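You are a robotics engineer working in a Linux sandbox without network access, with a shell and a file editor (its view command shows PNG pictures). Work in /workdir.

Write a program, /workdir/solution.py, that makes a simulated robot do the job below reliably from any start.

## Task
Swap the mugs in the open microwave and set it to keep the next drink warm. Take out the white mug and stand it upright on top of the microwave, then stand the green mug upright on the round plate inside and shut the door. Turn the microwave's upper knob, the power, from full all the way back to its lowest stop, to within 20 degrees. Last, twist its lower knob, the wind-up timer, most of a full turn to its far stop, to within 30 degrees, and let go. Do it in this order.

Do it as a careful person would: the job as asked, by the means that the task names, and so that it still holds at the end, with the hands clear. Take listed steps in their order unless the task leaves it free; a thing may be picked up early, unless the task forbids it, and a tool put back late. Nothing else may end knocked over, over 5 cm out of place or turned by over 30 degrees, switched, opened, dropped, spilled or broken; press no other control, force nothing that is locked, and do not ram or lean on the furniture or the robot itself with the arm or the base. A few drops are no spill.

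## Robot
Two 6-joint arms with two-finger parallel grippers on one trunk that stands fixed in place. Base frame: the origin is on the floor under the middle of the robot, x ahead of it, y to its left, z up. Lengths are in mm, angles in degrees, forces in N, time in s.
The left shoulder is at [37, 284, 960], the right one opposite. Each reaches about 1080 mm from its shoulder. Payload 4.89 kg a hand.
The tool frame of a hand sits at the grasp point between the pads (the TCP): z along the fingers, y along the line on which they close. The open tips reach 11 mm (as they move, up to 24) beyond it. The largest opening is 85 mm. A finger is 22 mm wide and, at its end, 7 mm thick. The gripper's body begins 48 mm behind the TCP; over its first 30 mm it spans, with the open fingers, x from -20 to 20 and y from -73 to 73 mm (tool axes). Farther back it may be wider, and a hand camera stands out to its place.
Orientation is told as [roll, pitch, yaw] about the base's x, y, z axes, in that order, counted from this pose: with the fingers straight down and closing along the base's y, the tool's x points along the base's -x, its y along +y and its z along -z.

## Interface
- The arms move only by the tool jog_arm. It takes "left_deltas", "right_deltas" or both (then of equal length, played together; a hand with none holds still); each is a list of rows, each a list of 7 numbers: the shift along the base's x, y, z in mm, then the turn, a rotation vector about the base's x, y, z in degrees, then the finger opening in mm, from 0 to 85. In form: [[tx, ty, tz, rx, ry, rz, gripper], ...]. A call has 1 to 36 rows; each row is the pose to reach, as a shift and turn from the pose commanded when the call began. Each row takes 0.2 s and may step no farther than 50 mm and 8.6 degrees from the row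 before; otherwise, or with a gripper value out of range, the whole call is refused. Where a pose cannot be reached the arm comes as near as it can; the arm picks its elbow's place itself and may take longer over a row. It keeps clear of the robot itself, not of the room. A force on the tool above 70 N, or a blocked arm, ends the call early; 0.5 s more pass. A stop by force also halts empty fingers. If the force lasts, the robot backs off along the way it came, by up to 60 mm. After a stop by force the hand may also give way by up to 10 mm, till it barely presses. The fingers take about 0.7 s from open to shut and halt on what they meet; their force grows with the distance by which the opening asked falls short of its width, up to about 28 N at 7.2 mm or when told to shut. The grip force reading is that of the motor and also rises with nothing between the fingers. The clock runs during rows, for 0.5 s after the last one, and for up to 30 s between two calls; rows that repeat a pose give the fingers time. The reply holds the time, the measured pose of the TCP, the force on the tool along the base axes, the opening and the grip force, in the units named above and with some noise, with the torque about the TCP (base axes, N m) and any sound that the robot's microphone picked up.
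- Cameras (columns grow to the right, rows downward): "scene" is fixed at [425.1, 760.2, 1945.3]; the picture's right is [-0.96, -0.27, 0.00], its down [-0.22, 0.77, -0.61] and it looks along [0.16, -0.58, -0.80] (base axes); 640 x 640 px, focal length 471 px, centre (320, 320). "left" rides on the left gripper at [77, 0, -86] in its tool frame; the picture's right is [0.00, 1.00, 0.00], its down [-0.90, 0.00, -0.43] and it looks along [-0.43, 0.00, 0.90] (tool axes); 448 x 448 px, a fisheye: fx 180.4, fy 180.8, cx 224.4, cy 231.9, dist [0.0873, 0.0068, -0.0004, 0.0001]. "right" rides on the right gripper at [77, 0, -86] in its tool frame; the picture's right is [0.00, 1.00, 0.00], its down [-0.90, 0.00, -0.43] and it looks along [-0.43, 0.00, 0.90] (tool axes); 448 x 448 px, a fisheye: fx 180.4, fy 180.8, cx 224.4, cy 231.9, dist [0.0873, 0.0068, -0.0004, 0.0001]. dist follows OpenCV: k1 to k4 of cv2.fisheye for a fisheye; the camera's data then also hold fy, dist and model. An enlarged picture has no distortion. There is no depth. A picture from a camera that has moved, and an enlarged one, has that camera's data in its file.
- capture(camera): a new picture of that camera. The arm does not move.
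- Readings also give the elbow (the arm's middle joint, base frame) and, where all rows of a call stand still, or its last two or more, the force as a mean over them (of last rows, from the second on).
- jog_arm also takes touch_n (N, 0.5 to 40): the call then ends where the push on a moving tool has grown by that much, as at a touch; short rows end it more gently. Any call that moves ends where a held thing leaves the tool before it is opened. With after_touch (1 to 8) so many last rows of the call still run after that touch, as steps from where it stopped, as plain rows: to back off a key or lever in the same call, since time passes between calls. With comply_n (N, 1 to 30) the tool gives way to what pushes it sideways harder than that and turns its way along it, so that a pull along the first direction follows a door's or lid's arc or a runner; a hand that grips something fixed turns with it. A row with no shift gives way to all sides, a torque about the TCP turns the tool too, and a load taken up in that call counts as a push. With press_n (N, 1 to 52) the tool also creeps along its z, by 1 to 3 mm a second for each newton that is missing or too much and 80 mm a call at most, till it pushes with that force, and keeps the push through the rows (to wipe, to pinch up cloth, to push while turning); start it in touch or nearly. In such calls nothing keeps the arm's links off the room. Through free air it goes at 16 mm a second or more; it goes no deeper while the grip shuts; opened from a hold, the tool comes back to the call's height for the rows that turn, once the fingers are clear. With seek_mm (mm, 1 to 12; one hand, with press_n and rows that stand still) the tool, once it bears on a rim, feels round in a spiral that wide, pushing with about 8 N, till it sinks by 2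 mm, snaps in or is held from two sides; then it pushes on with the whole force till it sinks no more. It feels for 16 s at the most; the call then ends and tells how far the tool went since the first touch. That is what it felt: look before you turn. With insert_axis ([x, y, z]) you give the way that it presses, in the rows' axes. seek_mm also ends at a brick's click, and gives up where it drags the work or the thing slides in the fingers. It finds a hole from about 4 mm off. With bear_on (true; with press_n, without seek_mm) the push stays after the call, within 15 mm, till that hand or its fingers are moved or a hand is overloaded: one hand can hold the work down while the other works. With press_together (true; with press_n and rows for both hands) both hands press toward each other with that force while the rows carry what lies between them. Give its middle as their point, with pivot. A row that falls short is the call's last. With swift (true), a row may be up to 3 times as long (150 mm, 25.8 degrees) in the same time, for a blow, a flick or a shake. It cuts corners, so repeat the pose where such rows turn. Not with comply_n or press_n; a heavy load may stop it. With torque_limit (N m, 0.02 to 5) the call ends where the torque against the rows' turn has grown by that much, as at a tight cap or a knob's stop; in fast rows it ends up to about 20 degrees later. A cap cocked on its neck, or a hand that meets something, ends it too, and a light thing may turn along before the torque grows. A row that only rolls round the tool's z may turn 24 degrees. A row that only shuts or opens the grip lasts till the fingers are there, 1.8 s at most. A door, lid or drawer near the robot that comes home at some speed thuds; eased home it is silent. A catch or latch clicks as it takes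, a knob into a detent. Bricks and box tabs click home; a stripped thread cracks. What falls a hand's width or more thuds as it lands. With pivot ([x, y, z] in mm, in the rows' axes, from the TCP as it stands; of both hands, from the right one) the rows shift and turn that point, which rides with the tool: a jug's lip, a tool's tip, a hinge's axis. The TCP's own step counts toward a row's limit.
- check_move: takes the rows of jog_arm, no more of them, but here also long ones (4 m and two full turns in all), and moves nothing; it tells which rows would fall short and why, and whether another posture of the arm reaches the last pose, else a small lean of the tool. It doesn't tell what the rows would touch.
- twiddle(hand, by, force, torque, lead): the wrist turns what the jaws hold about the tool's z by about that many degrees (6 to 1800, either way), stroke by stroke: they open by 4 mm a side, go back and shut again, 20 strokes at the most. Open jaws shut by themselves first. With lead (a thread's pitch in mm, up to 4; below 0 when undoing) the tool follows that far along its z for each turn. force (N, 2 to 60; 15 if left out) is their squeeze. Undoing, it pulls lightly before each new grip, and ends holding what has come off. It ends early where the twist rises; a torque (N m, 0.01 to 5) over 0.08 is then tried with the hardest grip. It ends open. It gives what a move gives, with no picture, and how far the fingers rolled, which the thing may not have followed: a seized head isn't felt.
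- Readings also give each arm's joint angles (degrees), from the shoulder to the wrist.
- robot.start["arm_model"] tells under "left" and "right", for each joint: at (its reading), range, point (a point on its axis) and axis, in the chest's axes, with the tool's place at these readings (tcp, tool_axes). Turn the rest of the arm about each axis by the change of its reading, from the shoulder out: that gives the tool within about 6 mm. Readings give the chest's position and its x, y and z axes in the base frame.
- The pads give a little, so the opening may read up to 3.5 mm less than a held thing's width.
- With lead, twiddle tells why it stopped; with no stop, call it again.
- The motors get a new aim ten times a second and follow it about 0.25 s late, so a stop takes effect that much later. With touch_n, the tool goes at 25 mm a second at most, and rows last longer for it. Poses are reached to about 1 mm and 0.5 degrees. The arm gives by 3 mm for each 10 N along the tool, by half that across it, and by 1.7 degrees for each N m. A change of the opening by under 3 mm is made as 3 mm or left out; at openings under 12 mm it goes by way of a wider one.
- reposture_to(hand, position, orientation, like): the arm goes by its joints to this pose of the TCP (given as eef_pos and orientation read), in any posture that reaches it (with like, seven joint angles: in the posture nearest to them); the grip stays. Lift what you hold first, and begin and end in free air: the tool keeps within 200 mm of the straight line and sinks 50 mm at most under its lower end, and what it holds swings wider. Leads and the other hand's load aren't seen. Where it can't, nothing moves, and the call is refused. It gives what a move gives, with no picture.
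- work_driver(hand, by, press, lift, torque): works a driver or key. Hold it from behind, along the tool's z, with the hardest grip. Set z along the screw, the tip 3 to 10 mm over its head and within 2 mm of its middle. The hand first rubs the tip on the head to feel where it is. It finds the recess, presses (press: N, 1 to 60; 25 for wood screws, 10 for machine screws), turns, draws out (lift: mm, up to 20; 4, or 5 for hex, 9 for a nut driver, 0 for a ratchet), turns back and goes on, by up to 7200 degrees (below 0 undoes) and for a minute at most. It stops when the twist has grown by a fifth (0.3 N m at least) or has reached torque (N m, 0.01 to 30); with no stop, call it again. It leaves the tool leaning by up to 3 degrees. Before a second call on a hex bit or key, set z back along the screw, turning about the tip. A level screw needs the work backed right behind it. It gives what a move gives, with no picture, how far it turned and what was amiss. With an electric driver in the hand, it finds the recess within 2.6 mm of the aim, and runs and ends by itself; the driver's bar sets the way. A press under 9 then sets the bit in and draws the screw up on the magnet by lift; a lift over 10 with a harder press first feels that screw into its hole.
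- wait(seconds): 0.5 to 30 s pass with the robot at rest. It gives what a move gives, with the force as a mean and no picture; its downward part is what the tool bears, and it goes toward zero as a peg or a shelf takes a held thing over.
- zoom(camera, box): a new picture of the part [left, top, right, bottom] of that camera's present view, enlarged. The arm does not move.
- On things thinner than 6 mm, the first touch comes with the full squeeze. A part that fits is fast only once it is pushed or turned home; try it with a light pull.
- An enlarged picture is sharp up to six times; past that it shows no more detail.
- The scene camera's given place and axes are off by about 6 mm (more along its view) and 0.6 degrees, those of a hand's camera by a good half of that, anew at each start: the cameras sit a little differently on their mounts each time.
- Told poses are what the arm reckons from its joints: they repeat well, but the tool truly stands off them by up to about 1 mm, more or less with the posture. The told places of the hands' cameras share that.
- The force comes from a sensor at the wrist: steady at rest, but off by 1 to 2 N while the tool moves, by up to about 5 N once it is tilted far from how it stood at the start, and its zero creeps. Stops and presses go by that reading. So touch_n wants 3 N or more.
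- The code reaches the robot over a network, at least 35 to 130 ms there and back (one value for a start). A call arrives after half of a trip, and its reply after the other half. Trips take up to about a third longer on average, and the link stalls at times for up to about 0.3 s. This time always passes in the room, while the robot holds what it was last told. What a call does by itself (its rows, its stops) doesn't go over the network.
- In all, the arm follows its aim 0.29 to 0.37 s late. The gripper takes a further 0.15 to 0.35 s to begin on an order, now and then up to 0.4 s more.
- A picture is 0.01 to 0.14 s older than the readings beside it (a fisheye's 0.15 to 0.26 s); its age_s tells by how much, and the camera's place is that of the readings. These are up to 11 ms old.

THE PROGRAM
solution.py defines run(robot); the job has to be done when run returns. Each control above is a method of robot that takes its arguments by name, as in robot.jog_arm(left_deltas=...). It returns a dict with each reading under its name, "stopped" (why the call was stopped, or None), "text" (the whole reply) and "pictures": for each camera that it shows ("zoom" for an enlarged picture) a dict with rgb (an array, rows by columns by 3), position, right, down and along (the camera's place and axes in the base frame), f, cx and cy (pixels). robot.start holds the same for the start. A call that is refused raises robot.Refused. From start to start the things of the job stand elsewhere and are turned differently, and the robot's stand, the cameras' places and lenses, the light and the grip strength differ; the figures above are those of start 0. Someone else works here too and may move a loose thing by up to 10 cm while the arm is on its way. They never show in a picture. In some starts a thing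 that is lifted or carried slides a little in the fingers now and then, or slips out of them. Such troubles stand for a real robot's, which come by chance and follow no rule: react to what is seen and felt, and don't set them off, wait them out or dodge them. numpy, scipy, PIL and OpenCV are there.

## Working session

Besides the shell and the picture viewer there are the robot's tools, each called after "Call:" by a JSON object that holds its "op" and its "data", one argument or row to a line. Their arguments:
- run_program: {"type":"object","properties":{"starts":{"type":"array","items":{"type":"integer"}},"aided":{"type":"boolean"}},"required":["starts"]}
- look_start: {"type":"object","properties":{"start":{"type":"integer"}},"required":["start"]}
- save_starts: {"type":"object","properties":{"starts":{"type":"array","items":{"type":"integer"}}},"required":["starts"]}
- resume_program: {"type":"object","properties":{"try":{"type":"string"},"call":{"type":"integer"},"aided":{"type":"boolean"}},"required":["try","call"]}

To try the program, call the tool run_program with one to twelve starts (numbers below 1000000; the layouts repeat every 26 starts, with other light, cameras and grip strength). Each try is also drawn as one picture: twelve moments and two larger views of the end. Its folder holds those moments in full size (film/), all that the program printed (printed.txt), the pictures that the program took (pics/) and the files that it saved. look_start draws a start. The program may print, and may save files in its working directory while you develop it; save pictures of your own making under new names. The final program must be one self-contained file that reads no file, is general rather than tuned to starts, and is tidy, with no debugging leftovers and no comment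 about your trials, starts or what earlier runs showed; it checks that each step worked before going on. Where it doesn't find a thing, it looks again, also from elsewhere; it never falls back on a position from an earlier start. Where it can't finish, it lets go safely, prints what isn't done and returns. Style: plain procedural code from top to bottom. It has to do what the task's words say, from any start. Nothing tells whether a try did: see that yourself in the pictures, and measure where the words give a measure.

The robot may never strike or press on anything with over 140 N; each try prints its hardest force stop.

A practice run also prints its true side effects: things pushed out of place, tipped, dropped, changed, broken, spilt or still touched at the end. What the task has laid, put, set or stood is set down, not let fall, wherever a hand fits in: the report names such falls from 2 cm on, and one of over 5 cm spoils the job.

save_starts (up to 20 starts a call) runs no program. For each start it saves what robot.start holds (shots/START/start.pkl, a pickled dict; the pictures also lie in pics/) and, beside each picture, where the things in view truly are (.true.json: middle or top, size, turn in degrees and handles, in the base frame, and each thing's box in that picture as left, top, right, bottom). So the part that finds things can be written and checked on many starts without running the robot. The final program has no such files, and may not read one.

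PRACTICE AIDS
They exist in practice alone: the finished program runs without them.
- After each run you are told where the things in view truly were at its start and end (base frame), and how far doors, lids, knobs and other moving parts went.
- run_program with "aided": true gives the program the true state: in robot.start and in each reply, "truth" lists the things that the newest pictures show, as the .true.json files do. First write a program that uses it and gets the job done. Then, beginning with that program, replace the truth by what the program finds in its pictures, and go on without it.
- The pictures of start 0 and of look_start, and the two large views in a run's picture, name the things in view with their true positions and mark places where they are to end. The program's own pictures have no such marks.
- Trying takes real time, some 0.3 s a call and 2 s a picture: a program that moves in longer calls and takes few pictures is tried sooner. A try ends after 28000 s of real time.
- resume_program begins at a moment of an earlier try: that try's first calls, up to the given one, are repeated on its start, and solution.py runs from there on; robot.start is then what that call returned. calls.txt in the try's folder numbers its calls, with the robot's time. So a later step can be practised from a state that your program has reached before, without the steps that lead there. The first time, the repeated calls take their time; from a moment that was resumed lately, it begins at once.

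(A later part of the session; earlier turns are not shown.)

```bash
cd /workdir; ls; ls src dev runs; wc -l src/*.py; cat src/10_model.py
```

```text
dev
pics
runs
shots
solution.py
src
start0
dev:
aided.py
base.py
build.py
data.py
doortest.py
feas.py
log.py
m1.png
m2.png
m3.png
mont.py
o1.txt
o2.txt
p1.py
p2.py
p3.py
p4.py
p5.py
p6.py
p7.py
p8.py
p9.py
plantest.py
summ.py
t1.py
t2.py
t3.py
t4.py
t5.py
truth.py
vis.py
wire.py
x_carry.py
x_common.py
x_door.py
x_hook.py
x_knob.py
x_self.py
x_timer.py

runs:
003_start0
004_start0
005_start2
006_start2
007_start2
008_start2
009_start0
009_start10
010_start10
011_start10
012_start0
013_start0
014_start0
015_start0
016_start0
016_start10
016_start3
016_start5
017_start0
018_start1
018_start10
018_start11
018_start14
018_start2
018_start4
018_start5
018_start7
019_start0
019_start11
020_start0
021_start27
021_start31
021_start36
021_start37
022_start31

src:
10_model.py
20_plan.py
25_plan2.py
30_move.py
40_see.py
42_oven.py
44_mug.py
50_job.py
  199 src/10_model.py
  234 src/20_plan.py
   81 src/25_plan2.py
  101 src/30_move.py
   67 src/40_see.py
   91 src/42_oven.py
   59 src/44_mug.py
  235 src/50_job.py
 1067 total
"""Swap the mugs in the microwave, shut its door, turn the power down and wind up the timer.

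A pose is (x, y, z, yaw, pitch, roll): the TCP, the bearing of the fingers, their slope below the
horizon and the turn about them; at roll 0 the camera hangs under the hand.
The oven's frame has its origin on the counter under the middle of the opening, x pointing inward.
A mug is (x, y, z, bearing of the handle), at the middle of its foot.
"""
import itertools

import cv2
import numpy as np
from scipy.optimize import least_squares
from scipy.spatial.distance import cdist
from scipy.spatial.transform import Rotation

UP, RAISE = np.eye(3)[2], np.eye(6)[2]
SIDE = {"left": 1.0, "right": -1.0}
OTHER = {"left": "right", "right": "left"}
OPEN = 85.0

# The robot: link lengths, joint limits with a reserve, and its stand as boxes.
UPPER_ARM, FOREARM, WRIST_OFFSET, WRIST_LINK, TOOL_LENGTH = 425.0, 392.0, 134.0, 100.0, 242.0
HOUSING, CAMERA = 77.0, np.array([77.0, 0.0, -86.0])
MOUNT_SPREAD = np.array([2.5, 2.5, 4.5, 0.2, 0.2, 0.25])
FAINT_EDGE = 0.008
JOINT_LOW = np.array([-165, -90, 12, -60, 15, -172])
JOINT_HIGH = np.array([165, 107, 160, 270, 143, 172])
STAND = np.array([[(-200, -570, 0), (165, 570, 800)], [(-125, -30, 0), (-60, 30, 2000)]], np.float32)

# The microwave and its surroundings, in the oven's frame.
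PLATE, PLATE_RADIUS, TOP = np.array([148.0, 0.0, 52.0]), 124.0, 270.0
OPENING = np.array([(1.0, -155.0, 39.5), (1.0, 155.0, 241.5)])
HINGE, DOOR_OPEN, AJAR = np.array([-32.0, 181.0, 0.0]), 100.0, 8.0
POWER_KNOB, TIMER_KNOB = np.array([-62.0, -221.0, 194.0]), np.array([-62.0, -221.0, 97.0])
ROOM = np.array([
    [(-4, -277, 0), (324, -155, TOP)], [(-4, 155, 0), (324, 183, TOP)],
    [(-2, -277, 241), (324, 183, TOP)], [(-5, -277, 0), (324, 183, 40)],
    [(294, -277, 0), (324, 183, TOP)], [(-32, -277, 0), (0, -165, TOP)],
    [(-62, -241, 77), (0, -201, 214)], [(-50, -1400, -980), (600, 240, 0)],
    [(-130, -1400, -980), (0, 240, -55)], [(320, -1400, 450), (600, 300, 900)],
    [(425, -1400, 0), (600, -277, 250)]], np.float32)
DOOR = np.array([[(-2, -34, 12), (346, 0, TOP)], [(308, 0, 45), (324, 46, 235)]], np.float32)

# The mugs: the handle is a tube along these (radius, height) points.
MUG_RADIUS, MUG_HEIGHT, TUBE = 39.0, 90.0, 5.5
HANDLE = np.array([(42, 73.5), (50, 73.5), (58, 73.5), (66, 70), (71, 64), (72.5, 56), (72.5, 48),
                   (72.5, 40), (70, 32), (64, 26), (56, 22), (49, 19), (42, 17)])


# ---------------------------------------------------------------- geometry

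def heading(degrees):
    angle = np.radians(degrees)
    return np.stack([np.cos(angle), np.sin(angle), np.zeros_like(angle)], -1)


def spin(degrees):
    return Rotation.from_euler("z", degrees, degrees=True).as_matrix()


def wrap(degrees):
    return (degrees + 180.0) % 360.0 - 180.0


def grid(*values):
    return np.array(list(itertools.product(*values)), float).reshape(-1, len(values))


def from_oven(job, points):
    return job["oven"][:3] + np.asarray(points, float) @ spin(job["oven"][3]).T


def to_oven(job, points):
    return (points - job["oven"][:3]) @ spin(job["oven"][3])


def tool_axes(poses):
    """For each pose, the matrix whose columns are the tool's axes."""
    pitch, roll = np.radians(poses[..., 4:5]), np.radians(poses[..., 5:6])
    z = heading(poses[..., 3]) * np.cos(pitch) - UP * np.sin(pitch)
    y = heading(poses[..., 3] + 90)
    x = np.cross(y, z)
    return np.stack([x * np.cos(roll) + y * np.sin(roll), y * np.cos(roll) - x * np.sin(roll), z], -1)


def arm_spheres(job, hand, poses, axes):
    """Inverse kinematics: the room left to the joint limits, and spheres that cover the arm."""
    def dot(a, b):
        return (a * b).sum(1)

    mirror = np.array([1.0, SIDE[hand], 1.0])
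    tool_x, tool_z = axes[:, :, 0] * mirror, axes[:, :, 2] * mirror
    wrist = (poses[:, :3] - job["base"][hand]) * mirror - TOOL_LENGTH * tool_z
    reach = np.hypot(wrist[:, 0], wrist[:, 1])
    swing = np.degrees(np.arctan2(wrist[:, 1], wrist[:, 0]) + np.arcsin(WRIST_OFFSET / np.maximum(reach, WRIST_OFFSET)))
    outward, inward = heading(swing), heading(swing - 90)
    tilt = np.arctan2(-dot(tool_z, outward), -tool_z[:, 2])
    link = outward * np.cos(tilt)[:, None] - UP * np.sin(tilt)[:, None]
    end = wrist - WRIST_LINK * link - (WRIST_OFFSET - 7) * inward
    far, high = dot(end, outward), end[:, 2]
    bend = np.arccos(np.clip((far**2 + high**2 - UPPER_ARM**2 - FOREARM**2) / (2 * UPPER_ARM * FOREARM), -1, 1))
    lean = np.arctan2(far, high) - np.arctan2(FOREARM * np.sin(bend), UPPER_ARM + FOREARM * np.cos(bend))
    joints = np.degrees(np.stack([np.radians(swing), lean, bend, lean + bend - tilt,
                                  np.arccos(np.clip(dot(tool_z, inward), -1, 1)),
                                  np.arctan2(dot(np.cross(link, tool_x), tool_z), -dot(link, tool_x))], 1))
    folded = np.maximum(joints[:, 3] - 25, 95 - joints[:, 4])
    slack = np.minimum(4 * np.c_[joints - JOINT_LOW, JOINT_HIGH - joints, folded].min(1), reach - 165)
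    elbow = UPPER_ARM * (outward * np.sin(lean)[:, None] + UP * np.cos(lean)[:, None])
    links = [(138 * inward, elbow + 138 * inward, 72, 7), (elbow + 7 * inward, end, 66, 10),
             (end, wrist - WRIST_LINK * link, 42, 4), (wrist - 50 * link, wrist, 42, 2),
             (wrist - 25 * tool_z, wrist + 100 * tool_z, 40, 7)]
    centres = np.concatenate([np.linspace(a, b, count, axis=1) for a, b, _, count in links], 1)
    radii = np.concatenate([[radius] * count for _, _, radius, count in links])
    return slack, centres * mirror + job["base"][hand], radii


def robot_gap(job, hand, centres, radii):
    """Distance from an arm's spheres to the stand and to the other arm where that is parked."""
    parked = job["parking"][OTHER[hand]][None]
    _, others, sizes = arm_spheres(job, OTHER[hand], parked, tool_axes(parked))
    others = np.vstack([others[0], job["base"][OTHER[hand]], parked[0, :3] - 50 * tool_axes(parked)[0, :, 2]])
    apart = cdist(centres[:, 7:].reshape(-1, 3), others) - np.r_[sizes, HOUSING, 100] - 10
    return (np.minimum(apart.min(1).reshape(centres[:, 7:, 0].shape), box_gap(centres[:, 7:], STAND)) - radii[7:]).min(1)


def hand_boxes(opening):
    """One half (y > 0) of the gripper with its camera, as boxes in the tool frame."""
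    pad, tip = opening / 2, 24 - 13 * (opening / OPEN) ** 2
    return np.array([[(-11, pad, tip - 38), (11, pad + 14, tip)],
                     [(-19, max(pad - 2.5, 0), -95), (19, max(pad + 32.5, 58), tip - 40)],
                     [(-19, 25, -70), (19, 40, -43)], [(-20, 0, -65), (20, 40, -48)],
                     [(-28, 0, -80), (28, 30, -65)], [(-38, 0, -140), (38, 20, -80)],
                     [(66, 0, -112), (97, 13, -83)], [(-53, 0, -119), (-28, 18, -81)]], np.float32)


def mug_spheres(mug):
    """Small spheres that cover a mug's wall and handle."""
    rings = [heading(np.arange(0, 360, 15.0)) * (MUG_RADIUS - 2) + UP * z for z in (2, 30, 50, 70, 88)]
    handle = heading(mug[3]) * HANDLE[:, :1] + UP * HANDLE[:, 1:]
    return mug[:3] + np.concatenate(rings + [handle]), np.r_[np.full(120, 2.0), np.full(len(HANDLE), TUBE)]


def box_gap(points, boxes):
    """Signed distance from each point to the nearest box."""
    x, y, z = np.ascontiguousarray(np.moveaxis(points, -1, 0), np.float32)
    gap = np.full(x.shape, 1e4, np.float32)
    for low, high in boxes:
        a, b, c = [np.maximum(low[i] - v, v - high[i]) for i, v in enumerate((x, y, z))]
        inside = np.minimum(np.maximum(np.maximum(a, b), c), 0)
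        gap = np.minimum(gap, inside + np.sqrt(np.maximum(a, 0)**2 + np.maximum(b, 0)**2 + np.maximum(c, 0)**2))
    return gap


def post_gap(points, foot, radius, height):
    return np.maximum(np.hypot(points[..., 0] - foot[0], points[..., 1] - foot[1]) - radius,
                      np.maximum(points[..., 2] - foot[2] - height, foot[2] - points[..., 2]))


def room_gap(job, points, door):
    """Distance from points (poses x points x 3) to the furniture, the door and the clutter."""
    local = to_oven(job, points)
    angle = np.reshape(door, (-1, 1))
    on_door = np.stack([((local - HINGE) * way).sum(-1) for way in (heading(-90 - angle), heading(180 - angle), UP)], -1)
    return np.minimum.reduce([box_gap(local, ROOM), box_gap(local, job["clutter"]), box_gap(on_door, DOOR),
                              post_gap(local, PLATE * [1, 1, 0], PLATE_RADIUS, PLATE[2])])


def hand_to_mug_gap(poses, axes, mug, opening=OPEN):
    centres, radii = mug_spheres(mug)
    local = (centres - poses[:, None, :3]) @ axes
    local[..., 1] = np.abs(local[..., 1])
    return (box_gap(local, hand_boxes(opening)) - radii).min(1)


def clearance(job, hand, poses, mugs=None, load=None, opening=OPEN, door=None):
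    """For each pose, the room that arm, hand and load have. Close passes by a mug count for more than they are."""
    door = job["door"] if door is None else door
    axes = tool_axes(poses)
    slack, centres, radii = arm_spheres(job, hand, poses, axes)
    corners = np.concatenate([grid((low[0], high[0]), (-high[1], high[1]), (low[2], high[2]))
                              for low, high in hand_boxes(opening)[[0, 1, 5, 6, 7]]])
    if load is not None:
        corners = np.concatenate([corners, load])
    tool = poses[:, None, :3] + corners @ axes.transpose(0, 2, 1)
    padding = np.r_[np.zeros(40), np.full(len(corners) - 40, 3.0)]
    gaps = [slack, (room_gap(job, centres, door) - radii).min(1), (room_gap(job, tool, door) + padding).min(1),
            robot_gap(job, hand, centres, radii)]
    for mug in (job["mugs"] if mugs is None else mugs).values():
        gaps.append((post_gap(centres, mug, MUG_RADIUS + 25, MUG_HEIGHT) - radii)[:, :-2].min(1))
        near = np.linalg.norm(poses[:, :3] - mug[:3], axis=1) < 300
        gap = np.full(len(poses), 1e4)
        if near.any():
            gap[near] = hand_to_mug_gap(poses[near], axes[near], mug, opening)
        if load is not None:
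            gap = np.minimum(gap, post_gap(tool[:, 40:], mug, 2 * MUG_RADIUS, MUG_HEIGHT).min(1))
        gaps.append(gap + np.minimum(2 * gap, 7))
    return np.minimum.reduce(gaps)
```

```bash
cd /workdir; cat src/20_plan.py src/25_plan2.py
```

```text
# ---------------------------------------------------------------- planning

def step_size(change):
    """One length for shifts and turns together."""
    return np.maximum(np.linalg.norm(change[..., :3], axis=-1), 6 * np.linalg.norm(change[..., 3:], axis=-1))


def densify(path, spacing):
    parts = [np.linspace(a, b, int(step_size(b - a) / spacing) + 2)[1:] for a, b in zip(path, path[1:])]
    return np.concatenate([path[:1]] + parts)


def free_route(job, hand, start, goal, **scene):
    """A way with room to spare between two poses, by trees grown from both ends; None if there is none."""
    ends = clearance(job, hand, np.array([start, goal]), **scene)

    def advance(a, b, wanted):
        poses = densify(np.array([a, b]), 14)
        needed = np.minimum(ends[0] - 2 + step_size(poses - start) / 10, ends[1] - 2 + step_size(poses - goal) / 10)
        blocked = np.nonzero(clearance(job, hand, poses, **scene) < np.minimum(needed, wanted))[0]
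        return poses[max(blocked[0] - 2, 0)] if len(blocked) else b

    random = np.random.default_rng(0)
    spread = np.array([130, 130, 130, 20, 15, 0] if scene.get("load") is None else [110, 110, 25, 20, 0, 0])
    trees, target = [[start[None]], [goal[None]]], goal
    for count in range(400):
        wanted = 30 if count < 150 else 14
        for tree in trees[::-1] if count % 2 else trees:
            branch = tree[step_size(np.array([branch[-1] for branch in tree]) - target).argmin()]
            target = advance(branch[-1], target, wanted)
            tree.append(np.vstack([branch, target]))
        if np.array_equal(trees[0][-1][-1], trees[1][-1][-1]):
            break
        target = start + (goal - start) * random.uniform() + random.normal(size=6) * spread * random.uniform(0.2, 1.6)
    else:
        return None
    route = np.concatenate([trees[0][-1], trees[1][-1][-2::-1]])
    for _ in range(2):
        stops = densify(route[::-1], 70)
        kept = [0]
        while kept[-1] < len(stops) - 1:
            ahead = range(len(stops) - 1, kept[-1], -1)
            kept.append(next((i for i in ahead if np.array_equal(advance(stops[kept[-1]], stops[i], wanted), stops[i])), ahead[-1]))
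        route = stops[kept]
    return route


def way_out(job, hand, pose, **scene):
    """The roomiest way back from a tight pose into free air, found by a beam search, and its least clearance."""
    tilts = (0,) if scene.get("load") is not None else (-1, 0, 1)
    moves = grid((-3, 0, 3), (-4, -2, 0, 2), (-1.5, 0, 1.5), tilts)
    effort = 0.02 * np.abs(moves / [3, 4, 1.5, 1]).sum(1)
    paths, costs, least = pose[None, None], np.zeros(1), np.full(1, np.inf)
    hopeless = min(clearance(job, hand, pose[None], **scene)[0] - 3, 0)
    for _ in range(50):
        last = paths[:, -1]
        shifts = np.c_[moves[:, 1], moves[:, 0], np.full(len(moves), -8)] @ tool_axes(last).transpose(0, 2, 1)
        turns = np.broadcast_to(np.c_[moves[:, 2:], np.zeros(len(moves))], shifts.shape)
        options = (last[:, None] + np.concatenate([shifts, turns], 2)).reshape(-1, 6)
        parent = np.repeat(np.arange(len(last)), len(moves))
        gap = clearance(job, hand, options, **scene)
        total = costs[parent] + np.exp(-np.minimum(gap, 40) / 5) * 20 - 0.02 * np.minimum(gap, 40) + np.tile(effort, len(last))
        order = np.argsort(total)
        _, first = np.unique(np.round(options[order] / [9, 6, 3, 3, 2, 1]), axis=0, return_index=True)
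        keep = order[np.sort(first)[:4]]
        paths = np.concatenate([paths[parent[keep]], options[keep, None]], 1)
        costs, least = total[keep], np.minimum(least[parent[keep]], gap[keep])
        if gap[keep[0]] >= 30 or least[0] < hopeless:
            break
    return paths[0], least[0]


def hold_poses(foot, holds):
    """Tool poses for holds (yaw, pitch, height, how far the TCP stays short of the axis) on a mug standing at foot."""
    return np.c_[foot - heading(holds[:, 0]) * holds[:, 3:4] + UP * holds[:, 2:3], holds[:, :2], np.zeros(len(holds))]


def load_points(mug, pose):
    """The outline of a held mug in the tool frame."""
    rings = [heading(np.arange(0, 360, 30.0)) * (MUG_RADIUS + 3) + UP * z for z in (0, MUG_HEIGHT)]
    handle = heading(mug[3]) * 2 * MUG_RADIUS + UP * np.array([[20], [80]])
    return (mug[:3] + np.concatenate(rings + [handle]) - pose[:3]) @ tool_axes(pose)


def firmness(holds):
    """How far the pads reach down the mug's wall."""
    return MUG_HEIGHT - holds[:, 2] + 11 / np.cos(np.radians(np.minimum(holds[:, 1], 45)))


def other_mugs(job, name):
    return {key: mug for key, mug in job["mugs"].items() if key != name}


def rank_holds(job, hand, name, holds):
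    """The holds that fit on the mug where it stands, with a merit for each."""
    mug = job["mugs"][name]
    poses = hold_poses(mug[:3], holds)
    room = clearance(job, hand, poses, mugs=other_mugs(job, name))
    holds, poses, room = holds[room > 2], poses[room > 2], room[room > 2]
    axes = tool_axes(poses)
    handle = heading(mug[3]) * HANDLE[:, :1] + UP * HANDLE[:, 1:] + mug[:3]
    snug = np.full(len(poses), 10.0)
    for back in range(0, 61, 10):
        local = (handle - poses[:, None, :3]) @ axes + [0, 0, back]
        local[..., 1] = np.abs(local[..., 1])
        snug = np.minimum(snug, box_gap(local, hand_boxes(OPEN)).min(1) - TUBE)
    keep = (snug > 1.5) & (hand_to_mug_gap(poses, axes, mug) > 1.5)
    merit = (10 * np.log(np.minimum(firmness(holds), 36)) + 5 * np.log(np.maximum(snug, 1))
             + 8 * np.log(np.minimum(room, 20)) - 0.4 * holds[:, 3])
    return holds[keep], merit[keep]


def rank_moves(job, hand, name, holds, spots, yaws, worth):
    """The best few ways to take the mug by one of the holds and stand it on one of the spots (x, y, z, cost).

    worth rates each spot for each bearing of the handle. Each way comes as a plan that still lacks its paths.
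    """
    mug = job["mugs"][name]
    holds, merit = rank_holds(job, hand, name, holds)
    if not len(holds):
        return
    index, yaw = np.repeat(np.arange(len(spots)), len(yaws)), np.tile(yaws, len(spots))
    kinds, kind = np.unique(holds[:, 1:], axis=0, return_inverse=True)
    fits = []
    for rest in kinds:
        poses = hold_poses(spots[index, :3], np.c_[yaw, np.tile(rest, (len(yaw), 1))])
        room = clearance(job, hand, poses + RAISE, mugs=other_mugs(job, name))
        fits.append(np.where(room > 3, 8 * np.log(np.clip(room, 1, 20)) - spots[index, 3], -np.inf))
    turn = yaw - holds[:, :1]
    ends = np.array(fits)[kind.ravel()] - 0.02 * np.abs(turn) + worth[index, np.round(mug[3] + turn).astype(int) % 360]
    merit = merit + ends.max(1)
    order = np.argsort(-merit)[:np.isfinite(merit).sum()]
    _, distinct = np.unique(np.round(holds[order, :3] / [12, 5, 10]), axis=0, return_index=True)
    for i in order[np.sort(distinct)[:12]]:
        j = ends[i].argmax()
        placed = np.r_[spots[index[j], :3], mug[3] + turn[i, j]]
        first, last = hold_poses(np.array([mug[:3], placed[:3]]), np.array([holds[i], np.r_[yaw[j], holds[i, 1:]]]))
        reach, room = way_out(job, hand, first)
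        if room > 2 and way_out(job, hand, last, mugs={**job["mugs"], name: placed})[1] > 2:
            yield {"hand": hand, "hold": holds[i], "load": load_points(mug, first), "reach": reach[::-1],
                   "placed": placed, "last": last}


def plan_carry(job, hand, name, holds, spots, yaws, worth=None):
    """Plan to lift the mug, carry it through free air and lower it; None if nothing fits."""
    mug = job["mugs"][name]
    rise = spots[0, 2] + 10 - mug[2] if to_oven(job, mug[:3])[2] < 10 else 1.5
    for plan in rank_moves(job, hand, name, holds, spots, yaws, np.zeros((len(spots), 360)) if worth is None else worth):
        scene = {"mugs": other_mugs(job, name), "load": plan["load"]}
        lift = way_out(job, hand, plan["reach"][-1] + rise * RAISE, **scene)[0]
        lift = densify(np.vstack([plan["reach"][-1] + 1.5 * RAISE, lift]), 9)
        lower = way_out(job, hand, plan["last"] + 5 * RAISE, **scene)[0][::-1]
        if clearance(job, hand, np.vstack([lift, lower]), **scene).min() > 2:
            carry = free_route(job, hand, lift[-1], lower[0], **scene)
            if carry is not None:
                return {**plan, "lift": lift, "carry": carry, "lower": lower}
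    return None


def plan_shift(job, hand, name, holds, spots, yaws, worth):
    """Plan to move and turn a mug inside the oven, just clear of the plate; None if nothing fits."""
    for plan in rank_moves(job, hand, name, holds, spots, yaws, worth):
        first, last = plan["reach"][-1], plan["last"]
        for lag in (0.5, 0.2, 0.0):
            middle = first + (last - first) * [0.5, 0.5, 0.5, lag, 0, 0]
            path = densify(np.array([first, middle, last]), 8) + 4 * RAISE
            if clearance(job, hand, path, mugs={}, load=plan["load"]).min() > 2.5:
                return {**plan, "lift": path[:1], "carry": path[:1], "lower": path}
    return None


def oven_spots(job, xs, ys, z, middle, cost):
    local = grid(xs, ys, [z])
    return np.c_[from_oven(job, local), cost * np.hypot(*(local[:, :2] - middle).T)]


def hook_holds(job, name, span):
    """Holds with one finger through the handle, flat enough to pass the oven's opening."""
    yaws = wrap(job["mugs"][name][3] - job["oven"][3] + np.outer([-1, 1], (82, 86, 90, 94, 98, 102, 106)).ravel())
    return grid(job["oven"][3] + yaws[np.abs(yaws) <= span], (19, 22, 24, 26, 28), (42, 44, 46, 48), (1,))


def pinch_holds(yaws):
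    """Firm holds on the wall alone, flat enough to pass the oven's opening."""
    holds = grid(yaws, (10, 13, 16, 19, 22, 25, 28, 31), (49, 56, 62, 68, 74, 78, 81, 84), (1,))
    return holds[firmness(holds) >= 17.5]


def handiness(job, hand, spots):
    """For each spot and each bearing of the handle, how well a mug there could be hooked by that hand."""
    yaws = job["oven"][3] + np.arange(-60, 61, 4.0)
    poses = hold_poses(np.repeat(spots[:, :3], len(yaws), axis=0), np.tile(grid(yaws, [25], [44], [1]), (len(spots), 1)))
    before = poses - np.c_[60 * tool_axes(poses)[:, :, 2], np.zeros((len(poses), 3))]
    room = np.minimum(*[clearance(job, hand, each, mugs={}) for each in (poses, before)]).reshape(len(spots), 1, -1)
    amiss = np.abs(np.abs(wrap(np.arange(360)[:, None] - yaws)) - 92)
    return (np.where(room > 5, 8 * np.log(np.clip(room, 1, 20)), -100) - 0.6 * amiss).max(2)


def plan_white(job, hand, patient):
    """From the oven to its top, hooked by the handle; where that does not fit yet, a shift on the plate first."""
    yaws = job["oven"][3] + np.arange(-52, 53, 4.0)
    top = oven_spots(job, (70, 95, 125, 160), (-150, -100, -47, 0, 50), TOP, (160, -47), 0.04)
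    plan = plan_carry(job, hand, "white", hook_holds(job, "white", 52), top, yaws[1::3])
    if plan is not None and clearance(job, hand, plan["reach"]).min() >= 4.5:
        return plan
    if not patient:
        plan = plan or plan_carry(job, hand, "white", pinch_holds(yaws), top, yaws[1::3])
        if plan is not None:
            return plan
    light = grid(yaws, (8, 10, 12, 14, 16, 19, 22, 25, 28), (62, 74, 81, 84, 87, 90, 93), (2, 9, 15))
    front = oven_spots(job, (76, 96), (-30, 0, 30), PLATE[2], (76, 0), 0.03)
    return plan_shift(job, hand, "white", light, front, yaws, handiness(job, hand, front)) or plan


def plan_green(job, hand, patient):
    """From the counter onto the plate, hooked by the handle; where that does not fit yet, to a handier place first."""
    around = job["oven"][3] + np.arange(-100, 101, 5.0)
    plate = oven_spots(job, (118, 133, 148), (-25, 0, 25), PLATE[2], PLATE[:2], 0.12)
    plan = plan_carry(job, hand, "green", hook_holds(job, "green", 100), plate, around[13:28])
    if plan is not None and clearance(job, hand, plan["reach"]).min() >= 4.5:
        return plan
    if not patient:
        plan = plan or plan_carry(job, hand, "green", pinch_holds(around), plate, around[13:28])
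        if plan is not None:
            return plan
    spots = oven_spots(job, (15, 30), (-390, -430, -470, -510), 0, (30, -400), 0.02)
    spots = spots[box_gap(to_oven(job, spots[:, :3]), job["clutter"]) > 90]
    steep = grid(around[::2], (30, 40, 50, 60, 70), (62, 70, 78, 84), (1,))
    for helper in sorted(SIDE, key=lambda arm: np.linalg.norm(job["base"][arm] - job["mugs"]["green"][:3])):
        if len(spots):
            staging = plan_carry(job, helper, "green", steep, spots, around[::2], handiness(job, hand, spots))
            if staging is not None:
                return staging
    return plan
def door_point(job, angle, along, out, height):
    """Points that ride with the door: along it from the hinge and out from its outer face."""
    return from_oven(job, HINGE + heading(-90 - angle) * along + heading(180 - angle) * np.reshape(out, (-1, 1)) + UP * height)


def tip_poses(points, yaw, pitch, roll=0.0):
    """Poses that put the tips of the shut fingers at the points."""
    poses = np.column_stack(np.broadcast_arrays(*np.transpose(points), yaw, pitch, roll))
    poses[:, :3] -= 24 * tool_axes(poses)[:, :, 2]
    return poses


def plan_swing(job, hand):
    """The arc on which the fingers, behind the door's top edge, push it furthest, and the door's angle after it.

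    The arc begins above the door. It ends short where the door would meet the arm or its shoulder.
    """
    angles = np.r_[job["door"], job["door"], np.arange(job["door"] - 2, AJAR - 1, -2)]
    yaws = np.arange(-90, 151, 15.0)
    yaw, angle = np.repeat(yaws, len(angles)), np.tile(angles, len(yaws))
    best, best_merit = (None, job["door"]), 0.0
    for along, pitch in grid((170, 210, 250, 280), (85, 70, 52, 38)):
        lean = np.maximum(np.cos(np.radians(180 - angle - yaw)), 0) / np.tan(np.radians(pitch))
        out = (13 + 25 * lean).reshape(len(yaws), -1)
        out[:, :2] = np.maximum(out[:, :2], 48)
        arcs = tip_poses(door_point(job, angle, along, out, TOP - 22), job["oven"][3] + yaw, pitch)
        arcs[::len(angles), 2] += 50
        slack, centres, radii = arm_spheres(job, hand, arcs, tool_axes(arcs))
        housing = job["base"][hand] + (centres[:, :1] - job["base"][hand]) * np.array([[0.13], [0.55]])
        room = np.minimum.reduce([slack, (room_gap(job, centres, angle) - radii).min(1),
                                  2 * (room_gap(job, housing, angle) - HOUSING).min(1),
                                  2 * clearance(job, hand, arcs, opening=0.0, door=0.0)])
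        room = np.minimum.accumulate(room.reshape(len(yaws), -1), axis=1)
        last = np.maximum((room > 6).sum(1) - 1, 0)
        merit = (last > 1) * (30 * last + np.minimum(room[np.arange(len(yaws)), last], 45) + 0.04 * along + 0.2 * pitch - 0.03 * np.abs(yaws))
        i = merit.argmax()
        if merit[i] > best_merit:
            best, best_merit = (arcs.reshape(len(yaws), -1, 6)[i, :last[i] + 1], angles[last[i]]), merit[i]
    return best


def arm_room(job, hand, poses):
    """The least room that the arm, without its hand, has in these poses."""
    slack, centres, radii = arm_spheres(job, hand, poses, tool_axes(poses))
    return min(3 * slack.min(), (room_gap(job, centres, job["door"]) - radii).min(), robot_gap(job, hand, centres, radii).min())


def plan_latch(job):
    """The hand, and its poses before, near and at the door's shut place, for the push above the door's handle."""
    options = []
    for hand, (yaw, pitch) in itertools.product(SIDE, grid((0, -20, 20), (35, 55))):
        out = 11 * np.sin(np.radians(pitch)) + np.array([30 + 6 * job["door"], 20, 0])
        poses = tip_poses(door_point(job, 0.0, 312, out, TOP - 17), job["oven"][3] + yaw, pitch)
        options.append((min(arm_room(job, hand, poses), 40) - 0.2 * abs(yaw) - 0.2 * pitch + (hand == job["hand"]), hand, poses))
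    return max(options, key=lambda option: option[0])[1:]


def knob_poses(job, knob, depth, roll):
    """Level poses on a knob's axis, with the fingertips so deep past the front of its blade."""
    depth, roll = np.broadcast_arrays(np.atleast_1d(depth), roll)
    return tip_poses(from_oven(job, knob + depth[:, None] * [1.0, 0, 0]), job["oven"][3], 0.0, roll)


def knob_hand(job, knob):
    """The hand with the most room to work the knob."""
    poses = knob_poses(job, knob, -5, np.linspace(-150, 150, 11))
    return max(SIDE, key=lambda hand: min(arm_room(job, hand, poses), 20) + (hand == "right"))


def vantages(job, hand, target, distance, yaw, pitch, roll=0.0):
    """Free poses from which the camera sees the target, the nearest to the wished one first."""
    offsets = np.random.default_rng(0).normal(size=(500, 5)) * np.linspace(0, 2.5, 500)[:, None]
    offsets = offsets[np.argsort(np.linalg.norm(offsets, axis=1))]
    wishes = np.array([job["oven"][3] + yaw, pitch, roll, distance, 12]) + offsets * [12, 8, 8, distance / 8, 8]
    poses = np.c_[np.zeros((len(wishes), 3)), wishes[:, :3]]
    aside = np.radians(np.clip(wishes[:, 4:], -15, 28))
    sight = (tool_axes(poses) @ np.c_[-np.sin(aside), 0 * aside, np.cos(aside)][..., None])[..., 0]
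    eye = target - sight * wishes[:, 3:4]
    poses[:, :3] = eye - tool_axes(poses) @ CAMERA
    unhidden = room_gap({**job, "clutter": []}, np.linspace(eye, target - 70 * sight, 25, axis=1), job["door"]).min(1) > 25
    return poses[unhidden & (clearance(job, hand, poses) > 32)]
```

```bash
cd /workdir; cat src/30_move.py src/40_see.py src/42_oven.py
```

```text
# ---------------------------------------------------------------- moving

class Trouble(Exception):
    """The job cannot go on."""


def measured(job, hand):
    """The place and the axes of the tool, as last read."""
    turn = Rotation.from_euler("xyz", job["reading"][hand + "_orientation"], degrees=True)
    return np.array(job["reading"][hand + "_eef_pos"]), turn.as_matrix() * [-1, 1, -1]


def jog(robot, job, hand, poses, **limits):
    """Take the hand through the poses, one row each. Returns whether it arrived at the last."""
    poses = densify(np.vstack([job["pose"][hand], poses]), 43)[1:]
    for first in range(0, len(poses), 36):
        part = poses[first:first + 36]
        position, axes = measured(job, hand)
        turns = Rotation.from_matrix(tool_axes(part) @ axes.T).as_rotvec(degrees=True)
        rows = np.c_[part[:, :3] - position, turns, np.full(len(part), job["opening"][hand])]
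        job["reading"] = robot.jog_arm(**{hand + "_deltas": rows.tolist()}, **limits)
        position, axes = measured(job, hand)
        passed = densify(np.vstack([job["pose"][hand], part]), 2)
        miss = np.linalg.norm(passed[:, :3] - position, axis=1) + 100 * np.linalg.norm(tool_axes(passed) - axes, axis=(1, 2))
        if job["reading"]["stopped"] or miss[-1] > 15:
            job["pose"][hand] = np.r_[position, passed[miss.argmin(), 3:]]
            return False
        job["pose"][hand] = part[-1]
    return True


def glide(robot, job, hand, stops, pace=38.0, **limits):
    """Move in straight lines from stop to stop, easing in and out of each. The pace is the longest row."""
    stops = densify(np.vstack([job["pose"][hand], stops]), 22 * pace)
    batch = np.empty((0, 6))
    for a, b in zip(stops, stops[1:]):
        share = np.linspace(0, 1, int(1.5 * step_size(b - a) / pace) + 3)[1:, None]
        rows = a + (b - a) * share**2 * (3 - 2 * share)
        if len(batch) + len(rows) > 36:
            if not jog(robot, job, hand, batch, **limits):
                return False
            batch = batch[:0]
        batch = np.vstack([batch, rows])
    return jog(robot, job, hand, batch, **limits)


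def set_fingers(robot, job, hand, opening):
    """Open or shut the fingers where the hand is. Returns the width that they reach."""
    job["opening"][hand] = float(opening)
    job["reading"] = robot.jog_arm(**{hand + "_deltas": [[0, 0, 0, 0, 0, 0, float(opening)]] * 5})
    return job["reading"][hand + "_gripper_width"]


def set_down(robot, job, hand, path):
    """Lower the load along the path and on down. Returns whether something then bears it."""
    path = np.vstack([path, path[-1] - np.arange(1.5, 15, 1.5)[:, None] * RAISE])
    job["reading"] = robot.wait(seconds=0.6)
    carrying = job["reading"][hand + "_contact_force"][2]
    for _ in range(6):
        ahead = path[step_size(path - job["pose"][hand]).argmin() + 1:]
        if not len(ahead) or jog(robot, job, hand, ahead, touch_n=5):
            return False
        say(job, hand, "touch")
        jog(robot, job, hand, job["pose"][hand] - np.full((4, 1), 1.2) * RAISE)
        say(job, hand, f"nudged {carrying}")
        if job["reading"][hand + "_contact_force"][2] - carrying > 2.5:
            return True
    return False


def leave(robot, job, hand):
    """Bring the empty hand out of a tight place."""
    room = clearance(job, hand, job["pose"][hand][None], opening=job["opening"][hand])[0]
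    if room < 22:
        path, least = way_out(job, hand, job["pose"][hand], opening=job["opening"][hand])
        if least >= min(room - 3, 0):
            jog(robot, job, hand, path[1:])


def travel(robot, job, hand, goals):
    """Take the empty hand, by a free route, to the first of the poses that it can get to."""
    for goal in np.resize(goals, (4, 6)):
        leave(robot, job, hand)
        route = free_route(job, hand, job["pose"][hand], goal, opening=job["opening"][hand])
        if route is not None and glide(robot, job, hand, route[1:]):
            return
    raise Trouble(f"the {hand} arm cannot get where it is needed")


def park(robot, job, hand):
    if step_size(job["parking"][hand] - job["pose"][hand]) > 1:
        travel(robot, job, hand, job["parking"][hand])


def take_turn(robot, job, hand, opening=OPEN):
    """Get the other arm out of the way, and this hand's fingers ready where they can meet nothing."""
    park(robot, job, OTHER[hand])
    if job["opening"][hand] != opening:
        if clearance(job, hand, job["pose"][hand][None], opening=0.0)[0] < 30:
            park(robot, job, hand)
        set_fingers(robot, job, hand, opening)
# ---------------------------------------------------------------- cameras

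def camera_of(job, view):
    """The place and the axes of a view's camera, with the correction found for its mount."""
    mount = job["mounts"][view["hand"]]
    turn = Rotation.from_rotvec(view["tool"] @ mount[3:], degrees=True).as_matrix()
    return view["position"] + view["tool"] @ mount[:3], turn @ np.c_[view["right"], view["down"], view["along"]]


def project(job, view, points):
    eye, axes = camera_of(job, view)
    x, y, z = np.moveaxis(np.float32(points - eye) @ np.float32(axes), -1, 0)
    if view.get("model") == "fisheye":
        radius = np.hypot(x, y) + 1e-6
        angle = np.minimum(np.arctan2(radius, z), 1.6)
        scale = angle * np.polyval(np.float32([*view["dist"][::-1], 1]), angle**2) / radius
    else:
        scale = 1 / np.maximum(z, 1.0)
    return np.stack([view["cx"] + view["f"] * x * scale, view["cy"] + view.get("fy", view["f"]) * y * scale], -1)


def sample(image, pixels):
    """The image's values at the pixels; zero outside it."""
    maps = np.resize(np.float32(pixels), (pixels.size // 512 + 1, 256, 2))
    values = cv2.remap(image, maps, None, cv2.INTER_LINEAR)
    return values.reshape(-1, *image.shape[2:])[:pixels.size // 2].reshape(pixels.shape[:-1] + image.shape[2:])


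def look(robot, job, hand):
    job["reading"] = robot.wait(seconds=0.5)
    return {**robot.capture(camera=hand)["pictures"][hand], "hand": hand, "tool": measured(job, hand)[1]}


def enlarge(robot, job, view, target, span):
    """A closer picture of what lies within span mm around the target, from where the view was taken."""
    half = np.clip(view["f"] * np.arctan2(span, np.linalg.norm(target - view["position"])), 38, 130)
    middle = np.clip(project(job, view, target), half + 1, len(view["rgb"]) - half - 1)
    box = [int(value) for value in np.r_[middle - half, middle + half]]
    return {**robot.zoom(camera=view["hand"], box=box)["pictures"]["zoom"], "hand": view["hand"], "tool": view["tool"]}


def look_from(robot, job, hand, target, *wish):
    poses = vantages(job, hand, target, *wish)
    if not len(poses):
        raise Trouble(f"the {hand} arm has no room to take a look")
    travel(robot, job, hand, poses)
    return look(robot, job, hand)


def edge_map(view, blur):
    """The picture's sharp edges, thinned and then blurred, each as a vector at twice its angle."""
    image = cv2.GaussianBlur(np.log(np.float32(view["rgb"]) + 30), (0, 0), EB)
    dx, dy = (cv2.Sobel(image, -1, i, 1 - i) / 8 for i in (1, 0))
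    power = (dx**2 + dy**2).mean(2) + 1e-9
    crest = (power / cv2.dilate(power, np.ones((5, 5)))) ** 2 * np.clip(2 - CR * cv2.GaussianBlur(power, (0, 0), CB) / power, 0, 1)
    edges = np.dstack([(dx**2 - dy**2).mean(2), 2 * (dx * dy).mean(2)]) * (crest / (power + FAINT_EDGE**2))[..., None]
    edges = cv2.GaussianBlur(edges, (0, 0), blur) * np.hypot(1, blur)
    return edges / np.maximum(np.linalg.norm(edges, axis=2, keepdims=True) / CAP, 1)
EB,CR,CB,CAP=1.1,2.2,3.0,0.8


def edge_match(job, view, edges, points, tangents):
    """For each point of an outline, how well the picture shows an edge there that runs along the tangent."""
    pixels = project(job, view, points)
    dx, dy = np.moveaxis(project(job, view, points + tangents) - pixels, -1, 0)
    found = sample(edges, pixels)
    return (found[..., 0] * (dy**2 - dx**2) - found[..., 1] * 2 * dx * dy) / (dx**2 + dy**2 + 1e-6)
# ---------------------------------------------------------------- seeing the oven

def climb(score, best, steps, rounds):
    """The nearby maximum of a score, by ever finer steps."""
    for shrink in 0.7 ** np.arange(rounds):
        options = best + grid(*[(0, -shrink, shrink)] * len(best)) * steps
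        best = options[score(options).argmax()]
    return best


def opening_points(count):
    """So many points along each side of the oven's opening, and the outward direction at each."""
    y, z = np.linspace(OPENING[0] + 28, OPENING[1] - 28, count).T[1:]
    points = np.vstack([grid(OPENING[:1, 0], OPENING[:, 1], z), grid(OPENING[:1, 0], y, OPENING[:, 2])])
    return points, ((points == OPENING[1]) * 1.0 - (points == OPENING[0]))


def glow(job, view, ovens, margin):
    """For each guess at the oven's place, how much brighter the picture is just inside its opening than just outside."""
    rim, outward = opening_points(4)
    x, y, z = np.moveaxis([rim - margin * outward, rim + margin * outward], -1, 0)[:, :, None, :, None]
    points = ovens[:, None, :3] + x * heading(ovens[:, 3:]) + y * heading(ovens[:, 3:] + 90) + z * UP
    red = sample(cv2.GaussianBlur(view["rgb"], (0, 0), 1), project(job, view, points))[..., 0]
    inside, outside = ((red / view["rgb"].max()) ** 4).mean(2)
    return inside - outside


def follow_glow(job, view, oven):
    for margin in (24, 14, 8, 5):
        oven = climb(lambda ovens: glow(job, view, ovens, margin), oven, np.array([0.6, 0.6, 0.6, 0.06]) * margin, 7)
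    return oven


def rough_oven(job, views):
    """The oven's place by its lit opening, to about two centimetres; None if no such light is seen."""
    ovens = grid(np.arange(350, 1000, 25), np.arange(-800, 801, 25), np.arange(780, 1150, 25), (-15, 0, 15))
    scores = [sum(glow(job, view, part, 25) for view in views) for part in np.array_split(ovens, 20)]
    oven = ovens[np.concatenate(scores).argmax()]
    view = min(views, key=lambda view: abs(view["position"][1] - oven[1]))
    oven = follow_glow(job, view, oven)
    return oven if glow(job, view, oven[None], 12)[0] > 0.2 else None


def in_sight(job, view, points):
    """Whether points are in the picture, and hidden neither by the oven nor by the fingers."""
    rays = points - camera_of(job, view)[0]
    lengths = np.linalg.norm(rays, axis=1, keepdims=True)
    near_eye = CAMERA + (rays / lengths @ view["tool"])[:, None] * np.arange(40, 150, 5)[:, None]
    near_eye[..., 1] = np.abs(near_eye[..., 1])
    near_point = points[:, None] - rays[:, None] * np.geomspace(16 / lengths, 0.9, 50, axis=1)
    return ((box_gap(near_eye, hand_boxes(OPEN)).min(1) > 4)
            & (room_gap({**job, "clutter": []}, near_point, job["door"]).min(1) > 1)
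            & (np.abs(project(job, view, points) / len(view["rgb"]) - 0.5).max(1) < 0.48))


def opening_edges(job, view, window):
    """Where the lit opening ends in the picture, within window mm of the model: points, pixels and their normals."""
    points, outward = opening_points(12)
    across = outward[:, None, None] * np.linspace(-window, window, 41)[:, None, None]
    along = np.cross(outward, [1, 0, 0])[:, None, None] * np.arange(-6, 7, 2)[:, None]
    strips = project(job, view, from_oven(job, points[:, None, None] + across + along))
    profiles = sample(cv2.GaussianBlur(np.float32(view["rgb"]).mean(2), (0, 0), 0.8), strips).mean(2)
    drops = -np.gradient(profiles, axis=1)
    weights = np.maximum(drops - 0.6 * drops.max(1, keepdims=True), 0) + 1e-9
    pixels = (weights[..., None] * strips[:, :, 3]).sum(1) / weights.sum(1, keepdims=True)
    normals = (strips[:, 20, -1] - strips[:, 20, 0]) @ [[0, 1], [-1, 0]]
    good = in_sight(job, view, from_oven(job, points)) & (profiles[:, 0] > 1.3 * profiles.min(1) + 10)
    return points[good], pixels[good], normals[good] / np.linalg.norm(normals[good], axis=1, keepdims=True)


def fit_oven(job, views):
    """Fit the oven's place and the cameras' mounts to the opening's edges. Returns the share of them that agree."""
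    def misses(values):
        job["oven"], job["mounts"] = values[:4], dict(zip(SIDE, values[4:].reshape(2, 6) * MOUNT_SPREAD))
        return np.concatenate([((pixels - project(job, view, from_oven(job, points))) * normals).sum(1)
                               for view, (points, pixels, normals) in zip(views, edges)])

    values = np.r_[job["oven"], np.ravel([job["mounts"][hand] / MOUNT_SPREAD for hand in SIDE])]
    nudges, prior = np.eye(16) / 10, np.eye(16)[4:]
    guesses = [{**job, "oven": follow_glow(job, view, job["oven"])} for view in views]
    for window in (10, 7, 5, 4):
        edges = [opening_edges(guess, view, window) for guess, view in zip(guesses, views)]
        guesses = [job] * len(views)
        for softness in (8, 4, 2, 1.5):
            off = misses(values)
            weights = 1 / np.hypot(1, off / softness)
            slopes = np.column_stack([10 * (misses(values + nudge) - off) for nudge in nudges])
            values = values - np.linalg.lstsq(np.vstack([slopes * weights[:, None], prior]),
                                              np.r_[off * weights, values[4:]], rcond=None)[0]
        off = misses(values)
    return (np.abs(off) < 1.5).sum() / (48 * len(views))
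```

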